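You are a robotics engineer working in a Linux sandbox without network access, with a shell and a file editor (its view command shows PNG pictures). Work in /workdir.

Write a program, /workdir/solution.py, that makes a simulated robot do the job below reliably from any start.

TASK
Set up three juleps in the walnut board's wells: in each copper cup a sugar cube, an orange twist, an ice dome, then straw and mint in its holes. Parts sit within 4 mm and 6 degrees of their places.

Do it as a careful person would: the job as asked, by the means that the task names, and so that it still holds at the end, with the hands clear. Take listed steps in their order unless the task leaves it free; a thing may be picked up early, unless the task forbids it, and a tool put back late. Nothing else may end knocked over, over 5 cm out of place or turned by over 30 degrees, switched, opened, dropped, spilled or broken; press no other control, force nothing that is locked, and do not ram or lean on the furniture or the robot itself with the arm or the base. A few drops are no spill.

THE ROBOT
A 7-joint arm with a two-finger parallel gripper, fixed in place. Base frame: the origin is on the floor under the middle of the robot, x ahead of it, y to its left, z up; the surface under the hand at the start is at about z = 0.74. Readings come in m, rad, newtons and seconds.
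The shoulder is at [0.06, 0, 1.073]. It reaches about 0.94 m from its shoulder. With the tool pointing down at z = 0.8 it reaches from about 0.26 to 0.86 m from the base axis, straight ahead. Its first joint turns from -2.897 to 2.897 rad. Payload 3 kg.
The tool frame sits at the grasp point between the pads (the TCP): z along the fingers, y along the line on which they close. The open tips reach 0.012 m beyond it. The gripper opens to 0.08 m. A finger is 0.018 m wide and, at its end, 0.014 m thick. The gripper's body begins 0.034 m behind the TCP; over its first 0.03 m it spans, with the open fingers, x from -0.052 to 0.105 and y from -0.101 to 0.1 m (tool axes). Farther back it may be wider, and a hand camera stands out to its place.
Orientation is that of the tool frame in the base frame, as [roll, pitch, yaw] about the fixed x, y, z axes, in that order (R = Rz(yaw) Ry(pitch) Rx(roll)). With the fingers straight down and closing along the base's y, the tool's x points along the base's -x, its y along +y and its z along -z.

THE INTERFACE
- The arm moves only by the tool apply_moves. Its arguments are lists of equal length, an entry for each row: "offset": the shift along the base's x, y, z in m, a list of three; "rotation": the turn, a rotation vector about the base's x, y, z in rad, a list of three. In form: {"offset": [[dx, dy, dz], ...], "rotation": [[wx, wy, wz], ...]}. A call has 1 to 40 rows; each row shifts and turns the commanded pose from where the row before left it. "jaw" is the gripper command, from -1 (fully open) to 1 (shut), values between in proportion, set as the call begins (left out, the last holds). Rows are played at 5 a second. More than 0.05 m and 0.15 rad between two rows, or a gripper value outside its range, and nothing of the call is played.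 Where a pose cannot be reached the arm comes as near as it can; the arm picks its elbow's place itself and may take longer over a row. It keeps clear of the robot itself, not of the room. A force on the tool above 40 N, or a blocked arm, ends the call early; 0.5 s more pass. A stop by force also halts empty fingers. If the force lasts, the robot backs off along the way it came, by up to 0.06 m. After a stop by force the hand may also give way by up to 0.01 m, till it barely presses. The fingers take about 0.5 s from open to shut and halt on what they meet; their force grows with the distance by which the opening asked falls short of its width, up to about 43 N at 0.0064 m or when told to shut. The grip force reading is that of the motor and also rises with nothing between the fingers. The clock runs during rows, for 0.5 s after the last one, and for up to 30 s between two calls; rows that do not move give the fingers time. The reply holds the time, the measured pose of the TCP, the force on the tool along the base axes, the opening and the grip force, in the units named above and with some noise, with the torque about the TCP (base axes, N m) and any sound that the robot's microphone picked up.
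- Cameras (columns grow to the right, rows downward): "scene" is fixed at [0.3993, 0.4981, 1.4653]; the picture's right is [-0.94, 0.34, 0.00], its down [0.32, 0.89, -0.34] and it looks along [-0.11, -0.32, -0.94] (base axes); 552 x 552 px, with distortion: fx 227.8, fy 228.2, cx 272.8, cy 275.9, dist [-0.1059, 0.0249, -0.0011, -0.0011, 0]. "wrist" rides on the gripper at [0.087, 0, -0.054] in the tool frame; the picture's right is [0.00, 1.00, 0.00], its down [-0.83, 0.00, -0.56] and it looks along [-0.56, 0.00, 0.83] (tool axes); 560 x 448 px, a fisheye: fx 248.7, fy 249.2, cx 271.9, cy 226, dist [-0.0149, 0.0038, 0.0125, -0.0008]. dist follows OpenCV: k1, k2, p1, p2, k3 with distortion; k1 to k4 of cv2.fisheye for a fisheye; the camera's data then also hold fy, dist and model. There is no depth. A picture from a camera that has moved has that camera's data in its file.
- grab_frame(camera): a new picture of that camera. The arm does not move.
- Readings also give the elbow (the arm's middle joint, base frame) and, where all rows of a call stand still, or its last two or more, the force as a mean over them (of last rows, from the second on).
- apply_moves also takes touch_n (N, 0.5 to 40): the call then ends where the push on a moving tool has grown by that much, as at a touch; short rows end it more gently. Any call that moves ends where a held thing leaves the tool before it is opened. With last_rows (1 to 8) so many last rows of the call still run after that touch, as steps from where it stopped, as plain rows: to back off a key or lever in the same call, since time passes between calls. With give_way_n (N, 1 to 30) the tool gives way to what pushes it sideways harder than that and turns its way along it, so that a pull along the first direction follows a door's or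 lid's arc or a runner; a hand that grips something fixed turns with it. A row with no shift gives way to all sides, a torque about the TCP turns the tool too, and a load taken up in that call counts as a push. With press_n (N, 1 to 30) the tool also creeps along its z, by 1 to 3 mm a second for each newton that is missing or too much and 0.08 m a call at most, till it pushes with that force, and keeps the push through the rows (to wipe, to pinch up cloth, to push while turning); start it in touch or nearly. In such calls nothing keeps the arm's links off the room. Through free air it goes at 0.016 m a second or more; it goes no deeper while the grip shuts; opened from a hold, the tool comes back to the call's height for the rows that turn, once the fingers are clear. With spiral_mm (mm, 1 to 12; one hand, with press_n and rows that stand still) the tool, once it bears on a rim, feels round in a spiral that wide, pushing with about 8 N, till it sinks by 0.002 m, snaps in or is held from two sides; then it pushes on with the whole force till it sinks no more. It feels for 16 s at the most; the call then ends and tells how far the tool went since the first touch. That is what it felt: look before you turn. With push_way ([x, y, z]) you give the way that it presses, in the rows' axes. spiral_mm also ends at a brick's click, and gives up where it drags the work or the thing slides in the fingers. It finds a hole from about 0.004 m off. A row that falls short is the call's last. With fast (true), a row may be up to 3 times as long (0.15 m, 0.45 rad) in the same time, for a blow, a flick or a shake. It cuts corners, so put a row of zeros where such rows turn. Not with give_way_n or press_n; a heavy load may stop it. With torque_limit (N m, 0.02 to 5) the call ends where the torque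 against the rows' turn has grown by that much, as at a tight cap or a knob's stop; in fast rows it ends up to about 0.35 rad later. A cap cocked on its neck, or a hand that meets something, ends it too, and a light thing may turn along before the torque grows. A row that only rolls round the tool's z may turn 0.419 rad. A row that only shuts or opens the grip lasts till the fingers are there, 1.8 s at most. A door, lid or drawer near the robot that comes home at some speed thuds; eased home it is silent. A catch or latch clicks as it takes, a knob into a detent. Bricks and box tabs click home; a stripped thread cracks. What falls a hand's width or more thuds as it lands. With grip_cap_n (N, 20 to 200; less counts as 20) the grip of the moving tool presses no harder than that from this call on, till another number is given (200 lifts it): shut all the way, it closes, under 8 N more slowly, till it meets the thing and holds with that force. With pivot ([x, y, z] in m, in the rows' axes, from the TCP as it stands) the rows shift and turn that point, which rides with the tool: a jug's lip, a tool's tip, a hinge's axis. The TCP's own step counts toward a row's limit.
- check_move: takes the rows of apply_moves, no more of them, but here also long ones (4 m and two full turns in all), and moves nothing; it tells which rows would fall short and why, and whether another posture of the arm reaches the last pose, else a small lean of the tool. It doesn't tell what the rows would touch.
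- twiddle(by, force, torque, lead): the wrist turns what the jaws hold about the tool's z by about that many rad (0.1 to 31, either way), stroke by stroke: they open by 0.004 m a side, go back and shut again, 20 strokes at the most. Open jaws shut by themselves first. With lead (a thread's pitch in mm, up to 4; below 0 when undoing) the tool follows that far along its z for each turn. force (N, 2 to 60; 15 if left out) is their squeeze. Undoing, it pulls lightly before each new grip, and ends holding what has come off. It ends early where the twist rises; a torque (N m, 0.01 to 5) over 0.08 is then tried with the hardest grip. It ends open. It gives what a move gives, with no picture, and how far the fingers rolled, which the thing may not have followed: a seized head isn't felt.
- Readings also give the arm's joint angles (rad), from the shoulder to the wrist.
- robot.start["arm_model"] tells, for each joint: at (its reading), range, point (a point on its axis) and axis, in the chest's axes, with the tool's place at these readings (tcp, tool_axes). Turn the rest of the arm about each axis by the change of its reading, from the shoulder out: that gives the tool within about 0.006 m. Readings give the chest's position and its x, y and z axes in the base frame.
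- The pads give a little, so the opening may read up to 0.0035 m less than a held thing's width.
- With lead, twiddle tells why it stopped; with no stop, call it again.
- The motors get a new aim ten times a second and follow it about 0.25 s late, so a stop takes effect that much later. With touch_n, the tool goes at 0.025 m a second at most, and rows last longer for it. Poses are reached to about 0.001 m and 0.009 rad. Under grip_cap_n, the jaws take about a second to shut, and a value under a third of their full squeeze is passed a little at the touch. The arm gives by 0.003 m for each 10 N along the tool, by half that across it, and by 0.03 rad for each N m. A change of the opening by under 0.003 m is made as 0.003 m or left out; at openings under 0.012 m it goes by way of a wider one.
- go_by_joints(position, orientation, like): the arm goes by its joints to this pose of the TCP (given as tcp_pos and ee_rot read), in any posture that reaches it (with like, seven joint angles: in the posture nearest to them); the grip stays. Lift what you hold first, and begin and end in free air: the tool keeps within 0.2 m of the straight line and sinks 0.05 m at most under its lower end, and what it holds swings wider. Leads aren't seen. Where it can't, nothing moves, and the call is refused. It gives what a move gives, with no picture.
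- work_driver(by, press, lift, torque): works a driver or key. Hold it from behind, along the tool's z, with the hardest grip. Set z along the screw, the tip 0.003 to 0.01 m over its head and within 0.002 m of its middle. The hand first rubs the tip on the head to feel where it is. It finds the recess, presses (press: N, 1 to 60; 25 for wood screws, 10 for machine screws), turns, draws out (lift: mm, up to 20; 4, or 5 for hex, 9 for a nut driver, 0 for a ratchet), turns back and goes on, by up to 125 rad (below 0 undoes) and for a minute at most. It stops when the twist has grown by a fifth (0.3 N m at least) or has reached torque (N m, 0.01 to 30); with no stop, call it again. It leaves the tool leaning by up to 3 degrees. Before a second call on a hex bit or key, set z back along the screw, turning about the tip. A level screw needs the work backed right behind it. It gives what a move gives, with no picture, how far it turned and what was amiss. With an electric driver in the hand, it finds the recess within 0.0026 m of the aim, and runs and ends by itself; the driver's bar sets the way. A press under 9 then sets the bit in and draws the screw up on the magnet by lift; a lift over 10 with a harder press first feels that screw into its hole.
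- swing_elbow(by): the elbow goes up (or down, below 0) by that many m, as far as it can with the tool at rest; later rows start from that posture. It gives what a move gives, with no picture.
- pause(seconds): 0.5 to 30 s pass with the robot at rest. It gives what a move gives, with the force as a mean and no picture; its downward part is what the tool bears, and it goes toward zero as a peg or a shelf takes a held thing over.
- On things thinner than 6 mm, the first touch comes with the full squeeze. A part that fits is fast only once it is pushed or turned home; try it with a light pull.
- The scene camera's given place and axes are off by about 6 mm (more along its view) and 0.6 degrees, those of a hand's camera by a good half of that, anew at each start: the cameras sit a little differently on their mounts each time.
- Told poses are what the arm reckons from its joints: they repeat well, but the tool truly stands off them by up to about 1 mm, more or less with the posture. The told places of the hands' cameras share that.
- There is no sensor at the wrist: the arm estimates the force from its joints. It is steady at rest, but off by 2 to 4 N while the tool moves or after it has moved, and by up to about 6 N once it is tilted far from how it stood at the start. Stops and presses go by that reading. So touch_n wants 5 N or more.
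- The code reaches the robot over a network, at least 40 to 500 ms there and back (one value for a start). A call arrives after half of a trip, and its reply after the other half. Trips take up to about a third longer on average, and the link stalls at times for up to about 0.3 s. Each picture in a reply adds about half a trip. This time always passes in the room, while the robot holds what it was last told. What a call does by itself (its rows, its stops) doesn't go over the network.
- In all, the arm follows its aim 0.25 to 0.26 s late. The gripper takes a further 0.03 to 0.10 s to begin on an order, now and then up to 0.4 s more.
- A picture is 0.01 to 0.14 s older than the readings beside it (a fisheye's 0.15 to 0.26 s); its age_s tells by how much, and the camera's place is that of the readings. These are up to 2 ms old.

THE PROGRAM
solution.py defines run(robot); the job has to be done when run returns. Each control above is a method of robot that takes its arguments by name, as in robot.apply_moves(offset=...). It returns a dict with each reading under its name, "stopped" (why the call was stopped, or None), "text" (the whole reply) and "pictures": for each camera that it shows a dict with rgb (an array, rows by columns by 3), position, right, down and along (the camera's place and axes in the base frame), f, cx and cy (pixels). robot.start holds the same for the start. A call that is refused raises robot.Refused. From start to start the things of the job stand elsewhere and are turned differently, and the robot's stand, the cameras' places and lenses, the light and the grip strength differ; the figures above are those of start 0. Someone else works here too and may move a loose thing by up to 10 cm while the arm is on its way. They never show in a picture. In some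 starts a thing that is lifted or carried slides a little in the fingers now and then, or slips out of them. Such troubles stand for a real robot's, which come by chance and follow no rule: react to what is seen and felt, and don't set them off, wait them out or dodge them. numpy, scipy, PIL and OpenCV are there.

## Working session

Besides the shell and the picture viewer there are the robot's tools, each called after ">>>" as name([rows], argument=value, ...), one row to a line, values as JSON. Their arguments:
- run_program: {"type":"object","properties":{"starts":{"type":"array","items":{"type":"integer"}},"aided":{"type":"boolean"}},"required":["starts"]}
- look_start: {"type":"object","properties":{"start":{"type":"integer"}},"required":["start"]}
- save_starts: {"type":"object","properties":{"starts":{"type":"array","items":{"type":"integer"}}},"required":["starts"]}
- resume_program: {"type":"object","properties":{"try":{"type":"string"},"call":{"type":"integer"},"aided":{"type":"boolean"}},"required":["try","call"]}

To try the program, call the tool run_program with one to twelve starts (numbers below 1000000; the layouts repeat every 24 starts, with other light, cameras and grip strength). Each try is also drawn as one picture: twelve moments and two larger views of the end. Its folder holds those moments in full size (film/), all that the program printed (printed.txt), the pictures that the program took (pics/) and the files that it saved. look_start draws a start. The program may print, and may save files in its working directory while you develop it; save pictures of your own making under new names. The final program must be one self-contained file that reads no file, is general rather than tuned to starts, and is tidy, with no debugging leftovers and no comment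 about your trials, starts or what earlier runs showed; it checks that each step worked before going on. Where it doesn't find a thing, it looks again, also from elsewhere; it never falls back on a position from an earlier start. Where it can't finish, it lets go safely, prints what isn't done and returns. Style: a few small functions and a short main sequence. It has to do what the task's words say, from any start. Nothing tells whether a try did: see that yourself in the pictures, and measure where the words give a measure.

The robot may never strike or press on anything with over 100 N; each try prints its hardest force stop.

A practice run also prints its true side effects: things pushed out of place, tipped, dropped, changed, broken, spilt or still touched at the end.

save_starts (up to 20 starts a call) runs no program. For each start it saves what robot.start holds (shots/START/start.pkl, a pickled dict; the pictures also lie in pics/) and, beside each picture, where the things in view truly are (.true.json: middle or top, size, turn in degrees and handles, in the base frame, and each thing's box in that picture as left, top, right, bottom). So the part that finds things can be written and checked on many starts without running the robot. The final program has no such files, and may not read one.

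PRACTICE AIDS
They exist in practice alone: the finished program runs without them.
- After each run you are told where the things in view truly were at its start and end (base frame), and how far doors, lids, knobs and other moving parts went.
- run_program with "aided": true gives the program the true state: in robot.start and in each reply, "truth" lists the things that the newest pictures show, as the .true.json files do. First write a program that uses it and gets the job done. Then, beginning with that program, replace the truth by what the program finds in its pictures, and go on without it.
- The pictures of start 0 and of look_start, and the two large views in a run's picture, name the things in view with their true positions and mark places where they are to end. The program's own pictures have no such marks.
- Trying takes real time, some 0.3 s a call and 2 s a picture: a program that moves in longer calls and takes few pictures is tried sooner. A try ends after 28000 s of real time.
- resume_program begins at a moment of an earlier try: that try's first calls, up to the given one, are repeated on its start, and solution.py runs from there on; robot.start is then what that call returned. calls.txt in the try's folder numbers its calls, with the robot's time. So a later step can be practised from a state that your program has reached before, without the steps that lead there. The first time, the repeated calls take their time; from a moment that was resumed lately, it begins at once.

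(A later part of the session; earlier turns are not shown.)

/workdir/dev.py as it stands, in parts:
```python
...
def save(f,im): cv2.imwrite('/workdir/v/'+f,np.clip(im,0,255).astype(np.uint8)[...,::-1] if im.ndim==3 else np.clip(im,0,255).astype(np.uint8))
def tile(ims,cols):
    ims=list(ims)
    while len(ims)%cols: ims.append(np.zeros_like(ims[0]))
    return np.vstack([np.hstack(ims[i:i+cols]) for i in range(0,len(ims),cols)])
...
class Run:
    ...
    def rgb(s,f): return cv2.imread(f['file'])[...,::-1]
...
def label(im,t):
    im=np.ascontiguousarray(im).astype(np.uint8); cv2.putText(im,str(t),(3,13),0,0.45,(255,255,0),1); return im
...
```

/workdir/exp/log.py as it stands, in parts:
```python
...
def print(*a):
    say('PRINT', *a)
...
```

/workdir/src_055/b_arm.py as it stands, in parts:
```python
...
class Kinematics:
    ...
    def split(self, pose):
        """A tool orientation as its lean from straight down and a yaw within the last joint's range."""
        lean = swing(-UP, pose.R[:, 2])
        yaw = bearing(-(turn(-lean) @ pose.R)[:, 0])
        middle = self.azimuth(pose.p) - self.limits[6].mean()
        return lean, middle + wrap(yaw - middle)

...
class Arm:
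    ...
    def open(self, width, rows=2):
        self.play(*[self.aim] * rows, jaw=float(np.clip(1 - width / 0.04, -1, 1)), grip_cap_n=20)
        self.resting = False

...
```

```bash
cd /workdir && for s in 108 112 75 119 21 73; do echo == $s; awk '/FIT  straw/{p=1} /DROP/{p=0} p' runs/056_start$s/log.txt | grep -E "MISS|slide|dome off|CAUGHT|fit_held|leaves|pinch|STOP|PRINT|inspect|FIT" | cut -c1-170; grep MISS runs/056_start$s/log.txt; done
```

```text
== 108
 180  236.2 FIT  straw 2
 212  291.6    pinch True 0.0072 1.7
 219  300.9    slide 1.7
 219  300.9    fit_held q 1.00 moved [-0.4  0.  -0. ] true-est [-0.3  0.2 -1.3] yaw -2 tilt 0
 221  304.6    dome off [ 0.5 -0.3]
 227  309.3    slide 10.4
 228  310.2    CAUGHT
 230  314.0    slide -6.5
 230  314.0    fit_held q 1.00 moved [ 2.9 -0.1 -0. ] true-est [ 0.3 -0.5 -1.6] yaw -6 tilt 2
 232  318.0    slide -8.8
 232  318.0    dome off [ 0.8 -0.2]
 239  323.6    slide -2.1
 242  327.2    slide 1.7
 255  348.0    inspect straw 2 TRUE vs seat: true-est [-1.  -0.7 -0.2] yaw -6 tilt 0 | seen foot [-0.8 -1.1  0.5] mid [-0.6 -1.3  0.5] yaw 2.9 tilt 0.3 q 0.97
 255  348.0 FIT  mint stalk 2
 282  398.0    leaves False 24.3 0.0
 284  400.5 PRINT trouble: the fingers missed the mint stalk
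 298  430.4 PRINT trouble: the mint stalk isn't where it was
 325  480.4    leaves False 23.1 0.1
 327  482.7 PRINT trouble: the fingers missed the mint stalk
 341  513.5 PRINT trouble: the mint stalk isn't where it was
 367  566.6    leaves True 30.3 10.6
 374  576.9    fit_held q 1.00 moved [-2.1  0.5  1.9] true-est [ 0.5 -2.2 -0.6] yaw -0 tilt 0
 418  673.1    leaves True 30.0 12.5
 425  683.3    fit_held q 1.00 moved [-1.7 -1.2  1.6] true-est [ 0.  -2.5 -0.5] yaw -0 tilt 1
 467  768.7    leaves True 27.9 8.1
 499  810.7    leaves True 30.0 12.4
 506  820.7    fit_held q 1.00 moved [-1.5 -0.6  1.4] true-est [ 0.2 -1.2 -1.4] yaw -1 tilt 1
 529  853.7    inspect mint stalk 2 TRUE vs seat: true-est [-1.2  4.8 -0.2] yaw -1 tilt 8 | seen foot [ 1.7 -3.3  0.5] mid [-4.4  2.5 -0.1] yaw 2.8 tilt 7.8 q 1.00
 541  875.3    leaves True 29.7 11.5
 561  902.4    inspect mint stalk 2 TRUE vs seat: true-est [-1.2 -3.2 -0.2] yaw -2 tilt 7 | seen foot [-4.4  2.6  0.5] mid [ 0.9 -3.  -0. ] yaw 2.8 tilt 7.1 q 1.00
 570  921.4    leaves True 30.0 9.1
 595  952.4    inspect mint stalk 2 TRUE vs seat: true-est [ 0.8 -2.2 -0.2] yaw -2 tilt 4 | seen foot [-1.8 -0.9  0.5] mid [ 2.  -1.2  0.4] yaw 2.9 tilt 3.5 q 1.00
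 180  236.2 MISS [-2.7  2.2  0. ]
== 112
 172  241.7 FIT  straw 2
 207  287.9    pinch True 0.007 1.7
 214  297.9    fit_held q 1.00 moved [-0.3 -0.5  0. ] true-est [165.1 -99.7 -29.3] yaw 4 tilt 0
 216  301.8    dome off [-0.3  0.2]
 223  308.5 STOP thread_in/feel_in stopped in row 1: the force on the tool changed by as much as was asked; the commanded pose now lies on the row's line, as far along as
 226  310.6    CAUGHT
 228  314.6    slide -3.8
 228  314.6    fit_held q 0.97 moved [-9.1  0.1 -0.4] true-est [ 162.5 -100.7  -25.5] yaw 4 tilt 0
 230  318.8    dome off [0.3 0.7]
 232  321.0 STOP thread_in/feel_in stopped in row 1: the force on the tool changed by as much as was asked; the commanded pose now lies on the row's line, as far along as
 235  323.4 STOP thread_in/feel_in stopped in row 1: the force on the tool changed by as much as was asked; the commanded pose now lies on the row's line, as far along as
 238  325.6    CAUGHT
 240  329.4    fit_held q 1.00 moved [ 2.3 -0.1  0.2] true-est [164.  -99.  -28.7] yaw 4 tilt 0
 242  333.4    dome off [2.2 0.5]
 245  336.4 STOP thread_in/feel_in stopped in row 1: the force on the tool changed by as much as was asked; the commanded pose now lies on the row's line, as far along as
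 248  338.8 STOP thread_in/feel_in stopped in row 1: the force on the tool changed by as much as was asked; the commanded pose now lies on the row's line, as far along as
 251  340.9    CAUGHT
 253  344.7    fit_held q 1.00 moved [-1.   0.1 -0.1] true-est [ 165.3 -100.3  -29.2] yaw 4 tilt 0
 255  348.7    dome off [2.3 0.5]
 258  351.7 STOP thread_in/feel_in stopped in row 1: the force on the tool changed by as much as was asked; the commanded pose now lies on the row's line, as far along as
 261  354.0 STOP thread_in/feel_in stopped in row 1: the force on the tool changed by as much as was asked; the commanded pose now lies on the row's line, as far along as
 264  356.1    CAUGHT
 266  360.0    fit_held q 1.00 moved [-1.1  0.  -0.1] true-est [ 163.8 -100.1  -29.1] yaw 4 tilt 0
 268  363.9    dome off [2.7 0.3]
 298  412.9    inspect straw 2 TRUE vs seat: true-est [ 405.6 -162.1  -73.2] yaw 4 tilt 0 | seen foot [-1.2  0.8 -1.1] mid [-0.8  0.4 -1.1] yaw 2.3 tilt 0.5 q 1.00
 298  412.9 FIT  mint stalk 2
 319  457.6    leaves True 27.0 9.0
 350  507.3 PRINT trouble: the mint stalk isn't where it was
 378  556.1    leaves True 30.0 13.2
 385  567.7    fit_held q 1.00 moved [ 0.4  0.  -0.4] true-est [   5.4   -6.3 -149.3] yaw 7 tilt 155
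 429  647.1    leaves True 30.0 13.5
 436  657.6    fit_held q 1.00 moved [-0.7  1.4  0.7] true-est [  -5.1  -14.6 -149.5] yaw -5 tilt 155
 482  737.2    leaves True 30.0 14.3
 492  755.0    fit_held q 1.00 moved [-0.4  0.4  0.3] true-est [  -8.3   11.9 -148.5] yaw -7 tilt 155
 539  842.9    leaves True 30.0 14.7
 546  853.6    fit_held q 1.00 moved [-0.5  0.4  0.7] true-est [  -1.4    8.7 -150.8] yaw 2 tilt 155
 586  925.3    leaves True 30.0 13.1
 593  936.2    fit_held q 1.00 moved [ 1.  -1.5 -1. ] true-est [  12.9 -285.9 -251.3] yaw 1 tilt 83
 620  982.1    inspect mint stalk 2 TRUE vs seat: true-est [  12.2 -288.6 -132.2] yaw 1 tilt 83 | seen foot [ 2.6 -0.3 -1.1] mid [-3.2  3.9 -1.5] yaw 2.5 tilt 6.7 q 1.00
 628  993.5    leaves True 30.0 14.7
 659 1034.8    inspect mint stalk 2 TRUE vs seat: true-est [  12.2 -288.6 -132.2] yaw 1 tilt 83 | seen foot [ 1.2  2.2 -1.1] mid [-1.9 -0.7 -1.2] yaw 2.3 tilt 4.0 q 1.00
 667 1046.4    leaves True 30.2 14.2
 691 1082.1    inspect mint stalk 2 TRUE vs seat: true-est [  12.2 -288.6 -132.2] yaw 1 tilt 83 | seen foot [ 1.4  0.3 -1.1] mid [-2.   0.1 -1.2] yaw 2.3 tilt 3.1 q 1.00
 172  241.7 MISS [-0.8 -3.4  0. ]
== 75
 162  218.3 FIT  straw 2
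 284  407.9    pinch False 0.0151 0.1
 286  410.2 PRINT trouble: the fingers missed the straw
 380  552.1    pinch True 0.0067 1.3
 385  556.4    slide 2.0
 387  561.0    fit_held q 1.00 moved [ 0.6 -0.5 -0.4] true-est [ 1.1  0.3 -2.1] yaw -6 tilt 0
 389  565.3    dome off [ 0.3 -0.4]
 404  578.1    slide 7.8
 405  579.2    CAUGHT
 407  582.2    fit_held q 1.00 moved [-2.2  0.3  1.5] true-est [ 0.6 -0.7 -2.5] yaw -6 tilt 2
 409  586.3    dome off [ 0.5 -1.1]
 414  590.7    slide 7.6
 415  591.8    CAUGHT
 417  595.9    fit_held q 1.00 moved [-1.6  0.1  1. ] true-est [ 1.1 -1.  -2.8] yaw -6 tilt 1
 419  600.0    dome off [ 1.1 -1.5]
 424  605.0 STOP thread_in/feel_in stopped in row 1: the force on the tool changed by as much as was asked; the commanded pose now lies on the row's line, as far along as
 426  606.2    slide 3.9
 427  607.3    CAUGHT
 429  611.2    fit_held q 1.00 moved [-0.1 -0.2  0.1] true-est [ 0.4 -0.7 -3.1] yaw -6 tilt 0
 431  615.4    dome off [ 1.2 -1.4]
 437  620.6    slide 4.8
 438  621.8    CAUGHT
 440  625.7    fit_held q 1.00 moved [-4.2 -0.2  2.5] true-est [-0.1 -0.5 -0.3] yaw -6 tilt 2
 442  629.8    slide -0.9
 442  629.8    dome off [ 1.4 -1. ]
 462  658.4    inspect straw 2 TRUE vs seat: true-est [  55.7  -51.  -123.2] yaw 6 tilt 100 | seen None
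 469  669.0 PRINT trouble: the straw didn't arrive in its place
 528  755.9    pinch True 0.007 2.3
 533  760.2    slide 3.1
 538  775.1    fit_held q 1.00 moved [ 0.3 -0.2 -0.2] true-est [ 0.4 -0.5 -2.3] yaw 6 tilt 0
 540  779.4    dome off [0.  0.7]
 549  789.7 STOP thread_in/feel_in stopped in row 2: the force on the tool changed by as much as was asked; the commanded pose now lies on the row's line, as far along as
 551  791.0    slide 1.6
 565  818.9    inspect straw 2 TRUE vs seat: true-est [-0.3  1.  -0.2] yaw 4 tilt 0 | seen foot [-1.   0.1  0.7] mid [-1.1  0.3  0.7] yaw 0.7 tilt 0.2 q 0.99
 565  818.9 FIT  mint stalk 2
 579  850.6 STOP lay_out/fetch/take/grip/pinch_leaves stopped in row 4: the held thing left the tool; the commanded pose is now the measured one [-0.6, 0.3, 0.3] [0.6396,
 583  854.0    leaves True 25.5 20.3
 620  912.2    leaves True 30.8 9.2
 630  929.9    fit_held q 1.00 moved [-1.3 -0.4  1.2] true-est [-1.6  1.4 -0.7] yaw -1 tilt 0
 648  957.6    inspect mint stalk 2 TRUE vs seat: true-est [-3.8  3.1 -0.2] yaw -0 tilt 3 | seen foot [-1.8 -0.4  0.7] mid [-4.6 -0.5  0.6] yaw 0.8 tilt 2.6 q 1.00
 662  980.4    leaves True 29.7 8.8
 686 1011.7    inspect mint stalk 2 TRUE vs seat: true-est [ 1.2 -1.9 -0.2] yaw 1 tilt 3 | seen foot [-1.3 -0.6  0.7] mid [ 1.8 -0.6  0.6] yaw 0.8 tilt 2.8 q 1.00
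 162  218.3 MISS [1.5 3.1 0. ]
== 119
 180  269.4 FIT  straw 2
 277  410.1    pinch True 0.0067 0.8
 282  414.2    slide 1.5
 284  421.1    fit_held q 0.93 moved [-1.3  0.3  0.9] true-est [221.1 -72.2 -28.6] yaw -1 tilt 0
 286  424.9    dome off [-1.3 -0.7]
 291  429.8 STOP thread_in/feel_in stopped in row 1: the force on the tool changed by as much as was asked; the commanded pose now lies on the row's line, as far along as
 293  431.0    slide 6.8
 294  432.0    CAUGHT
 296  435.9    fit_held q 0.95 moved [ 0.1  0.1 -0.1] true-est [215.8 -72.7 -28.7] yaw -0 tilt 0
 298  439.7    dome off [-1.5 -1.3]
 321  482.1    inspect straw 2 TRUE vs seat: true-est [ 436.5 -159.2  -73.2] yaw -1 tilt 0 | seen foot [ 1.   2.6 -0.5] mid [ 0.7  2.4 -0.5] yaw -1.7 tilt 0.4 q 0.81
 321  482.1 FIT  mint stalk 2
 337  516.1    leaves True 30.7 7.7
 369  567.1    leaves True 30.7 9.0
 376  576.9    fit_held q 1.00 moved [ 1.6 -0.3 -1.5] true-est [ 0.4 -0.  -1.1] yaw -1 tilt 0
 399  618.6    inspect mint stalk 2 TRUE vs seat: true-est [ 1.5 -1.  -0.2] yaw -2 tilt 5 | seen foot [ 4.1  0.8 -0.5] mid [-1.8  0.8 -0.8] yaw -1.7 tilt 5.4 q 1.00
 410  638.8    leaves True 30.7 7.7
 440  679.1    inspect mint stalk 2 TRUE vs seat: true-est [ 2.5 -1.  -0.2] yaw -2 tilt 6 | seen foot [ 3.2  0.3 -0.5] mid [-2.7  0.9 -0.8] yaw -1.6 tilt 5.5 q 1.00
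 450  698.0    leaves True 30.4 8.3
 475  735.4    inspect mint stalk 2 TRUE vs seat: true-est [ 2.5 -1.  -0.2] yaw -2 tilt 3 | seen foot [ 1.2  0.4 -0.5] mid [-2.3  0.8 -0.6] yaw -1.7 tilt 3.2 q 1.00
 180  269.4 MISS [2.6 2.3 0. ]
== 21
 165  246.3 FIT  straw 2
 194  293.6    pinch True 0.0069 1.8
 201  306.1    fit_held q 1.00 moved [-1.4 -0.2 -0. ] true-est [ 0.9  0.2 -1. ] yaw 2 tilt 0
 203  309.8    dome off [-0.5  0.2]
 208  314.4    slide 6.0
 209  315.6    CAUGHT
 211  319.0    fit_held q 1.00 moved [-4.5  0.1 -0.2] true-est [ 0.8  0.  -0.4] yaw -6 tilt 2
 213  322.6    dome off [-1.6  0.4]
 240  372.5    inspect straw 2 TRUE vs seat: true-est [0.  0.5 0.8] yaw -6 tilt 0 | seen foot [ 1.1 -1.2 -0.6] mid [ 0.9 -1.  -0.6] yaw 1.3 tilt 0.3 q 0.98
 240  372.5 FIT  mint stalk 2
 266  432.4    leaves True 29.4 11.2
 288  462.9 PRINT trouble: the arm couldn't get to a place
 312  514.1 PRINT trouble: the mint stalk isn't where it was
 335  558.3    leaves True 30.0 12.8
 344  571.0    fit_held q 1.00 moved [-1.5  1.7  1. ] true-est [ -51.3  -41.1 -173.1] yaw 4 tilt 83
 352  591.8 STOP rake/put_back/set_down stopped in row 2: the force on the tool changed by as much as was asked; the commanded pose now lies on the row's line, as far alo
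 378  634.4    leaves True 29.7 12.6
 385  646.9    fit_held q 1.00 moved [-0.7  0.3  0.6] true-est [  70.7  237.8 -252. ] yaw -1 tilt 83
 412  691.3    inspect mint stalk 2 TRUE vs seat: true-est [  69.   236.2 -132.2] yaw -1 tilt 83 | seen foot [-1.7  2.1 -0.6] mid [ 3.7 -3.8 -1.1] yaw 1.3 tilt 7.3 q 1.00
 420  704.1    leaves True 29.0 8.2
 441  739.9    inspect mint stalk 2 TRUE vs seat: true-est [  69.   236.2 -132.2] yaw -1 tilt 83 | seen foot [-1.8 -0.3 -0.6] mid [ 1.9  0.2 -0.7] yaw 1.3 tilt 3.5 q 1.00
 165  246.3 MISS [ 1.  -3.3  0. ]
== 73
 188  257.9 FIT  straw 2
 222  309.6    pinch True 0.0066 1.6
 227  313.8    slide -2.0
 229  318.6    slide -1.7
 229  318.6    fit_held q 1.00 moved [-0.2 -0.2 -0. ] true-est [-0.4  0.3 -0.4] yaw -6 tilt 0
 231  321.9    slide -2.5
 231  321.9    dome off [ 0.5 -0.2]
 240  330.1 STOP thread_in/feel_in stopped in row 1: the force on the tool changed by as much as was asked; the commanded pose now lies on the row's line, as far along as
 242  331.4    slide 2.2
 243  334.0 STOP thread_in/feel_in stopped in row 2: the force on the tool changed by as much as was asked; the commanded pose now lies on the row's line, as far along as
 246  336.5    CAUGHT
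 248  339.8    slide -5.7
 248  339.8    fit_held q 0.99 moved [-7.5 -0.  -0.4] true-est [-0.4  1.4  4. ] yaw -6 tilt 3
 250  343.3    slide 0.9
 250  343.3    dome off [ 0.1 -2.2]
 269  371.7    inspect straw 2 TRUE vs seat: true-est [-2.3  1.9  0.8] yaw -5 tilt 0 | seen foot [-3.1 -0.7 -0.6] mid [-2.9 -1.1 -0.6] yaw 0.0 tilt 0.4 q 0.98
 269  371.7 FIT  mint stalk 2
 299  436.5    leaves False 23.4 0.0
 301  439.1 PRINT trouble: the fingers missed the mint stalk
 315  469.8 PRINT trouble: the mint stalk isn't where it was
 337  521.3 STOP lay_out/fetch/take/grip/pinch_leaves stopped in row 1: the force on the tool passed its limit at 40 N (the readings are from after the stop); the command
 352  542.0    leaves False 23.8 0.0
 355  545.3 PRINT trouble: the fingers missed the mint stalk
 369  575.2 PRINT trouble: the mint stalk isn't where it was
 392  622.2    leaves True 30.4 12.6
 400  637.6    fit_held q 1.00 moved [-0.  -0.8  0. ] true-est [ 0.  -0.2 -1.7] yaw 1 tilt 0
 408  661.0 STOP rake/put_back/set_down stopped in row 2: the force on the tool changed by as much as was asked; the commanded pose now lies on the row's line, as far alo
 441  719.9    leaves True 30.4 11.8
 449  734.1    fit_held q 1.00 moved [ 1.1 -0.4 -0.8] true-est [ 1.4 -0.5 -2.4] yaw 6 tilt 1
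 459  758.5 STOP rake/put_back/set_down stopped in row 2: the force on the tool changed by as much as was asked; the commanded pose now lies on the row's line, as far alo
 485  799.4    leaves True 30.4 11.0
 494  813.2    fit_held q 1.00 moved [-0.5 -1.9  0.5] true-est [ 0.6 -0.4 -1.9] yaw -6 tilt 1
 516  846.9    inspect mint stalk 2 TRUE vs seat: true-est [-2.7 -1.8 -0.2] yaw -6 tilt 5 | seen foot [-0.2  1.3 -0.6] mid [ 0.1 -3.8 -0.8] yaw -0.1 tilt 4.7 q 0.97
 535  881.6    leaves True 29.4 9.9
 555  909.8    inspect mint stalk 2 TRUE vs seat: true-est [ 0.3  0.2 -0.2] yaw -6 tilt 3 | seen foot [-2.6  0.6 -0.6] mid [ 1.   0.  -0.7] yaw 0.1 tilt 3.3 q 0.99
 188  257.9 MISS [ 0.3 -3.5  0. ]
```

```bash
cd /workdir && cat > t152.py <<'E'
from dev import *
ims=[]
for n,a,b in (('056_start108',264,284),('056_start73',280,300),('056_start73',333,345),('056_start75',574,584)):
    r=Run(n); print(n)
    print(''.join(l for l in open(r.dir+'/log.txt') if l.split()[0].isdigit() and a-14<=int(l.split()[0])<=a+4 and ('choose' in l or 'close' in l))[-330:])
    for i in range(a,b):
        c=r.L['calls'][i]
        if c['tcp_pos']: print(i,c['tag'][-18:],c['tcp_pos'],c['contact_force'],c['grip_width'],c['finger_force'],(c['stopped'] or '')[:20])
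    fs=[f for f in r.F if f['call']<=a+4][-2:]
    for f in fs: ims.append(label(r.rgb(f)[60:,90:470],'%s %d'%(n[9:],f['call'])))
save('a.png',tile(ims,4))
E
python3 t152.py
```

```text
056_start108
 255  348.0    choose [618.4 561.6 749.6] 4.9 [-0. -0. 14.]
 255  348.0    choose [462.1 719.1 749.6] 6.0 [ 0.  0. 14.]
 255  348.0    choose [378.8 280.3 749.6] 0.1 [-0. -0.  1.]
 262  369.8    close true-est [-0.3  0.3 -1.3] yaw 0 tilt 83

265 lay_out/fetch/take [0.4893, 0.6802, 0.7696] [-0.9, -2.7, -0.2] 0.0408 0.1 
266 /grip/pinch_leaves [0.4895, 0.6802, 0.7698] [-1.8, -2.2, 0.9] 0.0249 1.2 
267 /grip/pinch_leaves [0.4894, 0.6801, 0.7697] [-1.6, -1.7, -0.6] 0.03 0.0 
268 /grip/pinch_leaves [0.4896, 0.6805, 0.7715] [-1.0, -2.1, 2.0] 0.0225 1.3 
269 /grip/pinch_leaves [0.489, 0.6793, 0.7696] [-0.4, -2.5, 0.5] 0.0294 0.0 
270 /grip/pinch_leaves [0.489, 0.6793, 0.7696] [-0.4, -2.5, 0.5] 0.0246 0.0 
271 /grip/pinch_leaves [0.489, 0.6793, 0.7696] [-0.4, -2.4, 0.5] 0.0285 0.1 
272 /grip/pinch_leaves [0.489, 0.6793, 0.7696] [-0.4, -2.4, 0.3] 0.0228 0.0 
273 /grip/pinch_leaves [0.489, 0.6793, 0.7696] [-0.4, -2.4, 0.5] 0.0276 0.0 
274 /grip/pinch_leaves [0.489, 0.6793, 0.7696] [-0.4, -2.5, 0.5] 0.0228 0.1 
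275 /grip/pinch_leaves [0.4891, 0.6793, 0.7696] [-0.3, -2.3, 0.5] 0.0267 0.0 
276 /grip/pinch_leaves [0.489, 0.6793, 0.7695] [-0.4, -2.5, 0.5] 0.0192 0.0 
277 /grip/pinch_leaves [0.489, 0.6793, 0.7695] [-0.5, -2.4, 0.5] 0.0252 0.0 
278 /grip/pinch_leaves [0.489, 0.6793, 0.7695] [-0.4, -2.3, 0.4] 0.0192 0.0 
279 /grip/pinch_leaves [0.489, 0.6793, 0.7695] [-0.4, -2.5, 0.5] 0.0243 0.1 
280 /grip/pinch_leaves [0.489, 0.6793, 0.7695] [-0.5, -2.4, 0.4] 0.0192 0.0 
281 /grip/pinch_leaves [0.489, 0.6793, 0.7695] [-0.4, -2.3, 0.5] 0.0243 0.0 
282 lay_out/fetch/take [0.489, 0.6793, 0.7695] [-0.5, -2.4, 0.5] 0.0393 0.0 
283 lay_out/fetch/take [0.4836, 0.6693, 0.8081] [1.2, -3.1, -0.8] 0.0393 0.0 
056_start73
 269  371.7    choose [358.9 281.7 749.3] 0.1 [0. 0. 1.]
 269  371.7    choose [269.5 414.5 749.3] 0.1 [-0.  0.  1.]
 269  371.7    choose [593.2 600.8 748.8] 8.2 [ 8.5  0.  14. ]
 276  390.3    close true-est [-322.  -188.    -0.6] yaw -4 tilt 83

280 lay_out/fetch [0.6303, 0.5765, 0.8106] [-0.1, -1.8, -1.0] 0.0388 0.1 
282 lay_out/fetch/take [0.634, 0.5791, 0.7711] [0.4, -1.1, -0.2] 0.0388 0.2 
283 /grip/pinch_leaves [0.6345, 0.5795, 0.7728] [-0.2, -0.8, 1.6] 0.0252 3.0 
284 /grip/pinch_leaves [0.6346, 0.5795, 0.7708] [1.2, -0.5, -1.4] 0.029 0.0 
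285 /grip/pinch_leaves [0.6346, 0.5795, 0.7709] [1.2, -0.5, -1.4] 0.0231 0.1 
286 /grip/pinch_leaves [0.6346, 0.5795, 0.7709] [1.3, -0.5, -1.4] 0.0283 0.1 
287 /grip/pinch_leaves [0.6346, 0.5795, 0.7709] [1.2, -0.5, -1.4] 0.022 0.1 
288 /grip/pinch_leaves [0.6346, 0.5795, 0.7709] [1.2, -0.5, -1.4] 0.0273 0.0 
289 /grip/pinch_leaves [0.6346, 0.5795, 0.7709] [1.2, -0.5, -1.4] 0.022 0.1 
290 /grip/pinch_leaves [0.6346, 0.5795, 0.7709] [1.2, -0.5, -1.4] 0.0273 0.0 
291 /grip/pinch_leaves [0.6346, 0.5795, 0.7709] [1.2, -0.6, -1.4] 0.0213 0.1 
292 /grip/pinch_leaves [0.6346, 0.5795, 0.7709] [1.2, -0.5, -1.4] 0.0262 0.0 
293 /grip/pinch_leaves [0.6346, 0.5795, 0.7709] [1.2, -0.5, -1.4] 0.0203 0.0 
294 /grip/pinch_leaves [0.6346, 0.5795, 0.7709] [1.2, -0.5, -1.4] 0.0252 0.0 
295 /grip/pinch_leaves [0.6346, 0.5795, 0.7711] [1.7, -0.8, -1.7] 0.0192 0.0 
296 /grip/pinch_leaves [0.6346, 0.5795, 0.7712] [1.7, -0.8, -1.7] 0.0241 0.0 
297 /grip/pinch_leaves [0.6347, 0.5795, 0.7712] [1.6, -0.8, -1.7] 0.0182 0.1 
298 /grip/pinch_leaves [0.6347, 0.5795, 0.7712] [1.7, -0.8, -1.7] 0.0234 0.0 
299 lay_out/fetch/take [0.6347, 0.5795, 0.7712] [1.6, -0.7, -1.7] 0.0392 0.0 
056_start73
 322  486.3    close true-est [-300.3 -164.    -0.2] yaw -6 tilt 83
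 332  509.1    close true-est [-300.  -164.2   -0.2] yaw -6 tilt 83

333 lay_out/fetch [0.6183, 0.5678, 0.8098] [-0.2, -1.1, -0.5] 0.0385 0.1 
335 lay_out/fetch/take [0.6189, 0.5688, 0.7702] [-0.2, -1.5, 0.0] 0.0385 0.2 
336 /grip/pinch_leaves [0.6194, 0.5693, 0.7727] [-0.4, -1.7, 1.5] 0.0248 0.4 stopped in row 1: th
337 /grip/pinch_leaves [0.619, 0.5687, 0.7706] [-0.4, -0.9, -1.0] 0.0297 0.1 
338 /grip/pinch_leaves [0.6191, 0.5692, 0.7701] [0.2, -0.8, -0.1] 0.0238 0.0 
339 /grip/pinch_leaves [0.6191, 0.5692, 0.7701] [0.2, -0.7, -0.1] 0.0287 0.0 
340 /grip/pinch_leaves [0.6191, 0.5692, 0.7701] [0.2, -0.7, -0.1] 0.0227 0.0 
341 /grip/pinch_leaves [0.6191, 0.5692, 0.7701] [0.2, -0.7, -0.1] 0.0276 0.1 
342 /grip/pinch_leaves [0.6191, 0.5692, 0.7701] [0.2, -0.7, 0.0] 0.0217 0.0 
343 /grip/pinch_leaves [0.6191, 0.5692, 0.7701] [0.2, -0.7, -0.1] 0.0266 0.0 
344 /grip/pinch_leaves [0.6191, 0.5692, 0.7701] [0.2, -0.7, -0.1] 0.0206 0.0 
056_start75Traceback (most recent call last):
  File "/workdir/t152.py", line 5, in <module>
    print(''.join(l for l in open(r.dir+'/log.txt') if l.split()[0].isdigit() and a-14<=int(l.split()[0])<=a+4 and ('choose' in l or 'close' in l))[-330:])
          ~~~~~~~^^^^^^^^^^^^^^^^^^^^^^^^^^^^^^^^^^^^^^^^^^^^^^^^^^^^^^^^^^^^^^^^^^^^^^^^^^^^^^^^^^^^^^^^^^^^^^^^^^^^^^^^^^^^^^^^^^^^^^^^^^^^^^^^^^
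  File "/workdir/t152.py", line 5, in <genexpr>
    print(''.join(l for l in open(r.dir+'/log.txt') if l.split()[0].isdigit() and a-14<=int(l.split()[0])<=a+4 and ('choose' in l or 'close' in l))[-330:])
                                                       ~~~~~~~~~^^^
IndexError: list index out of range
```

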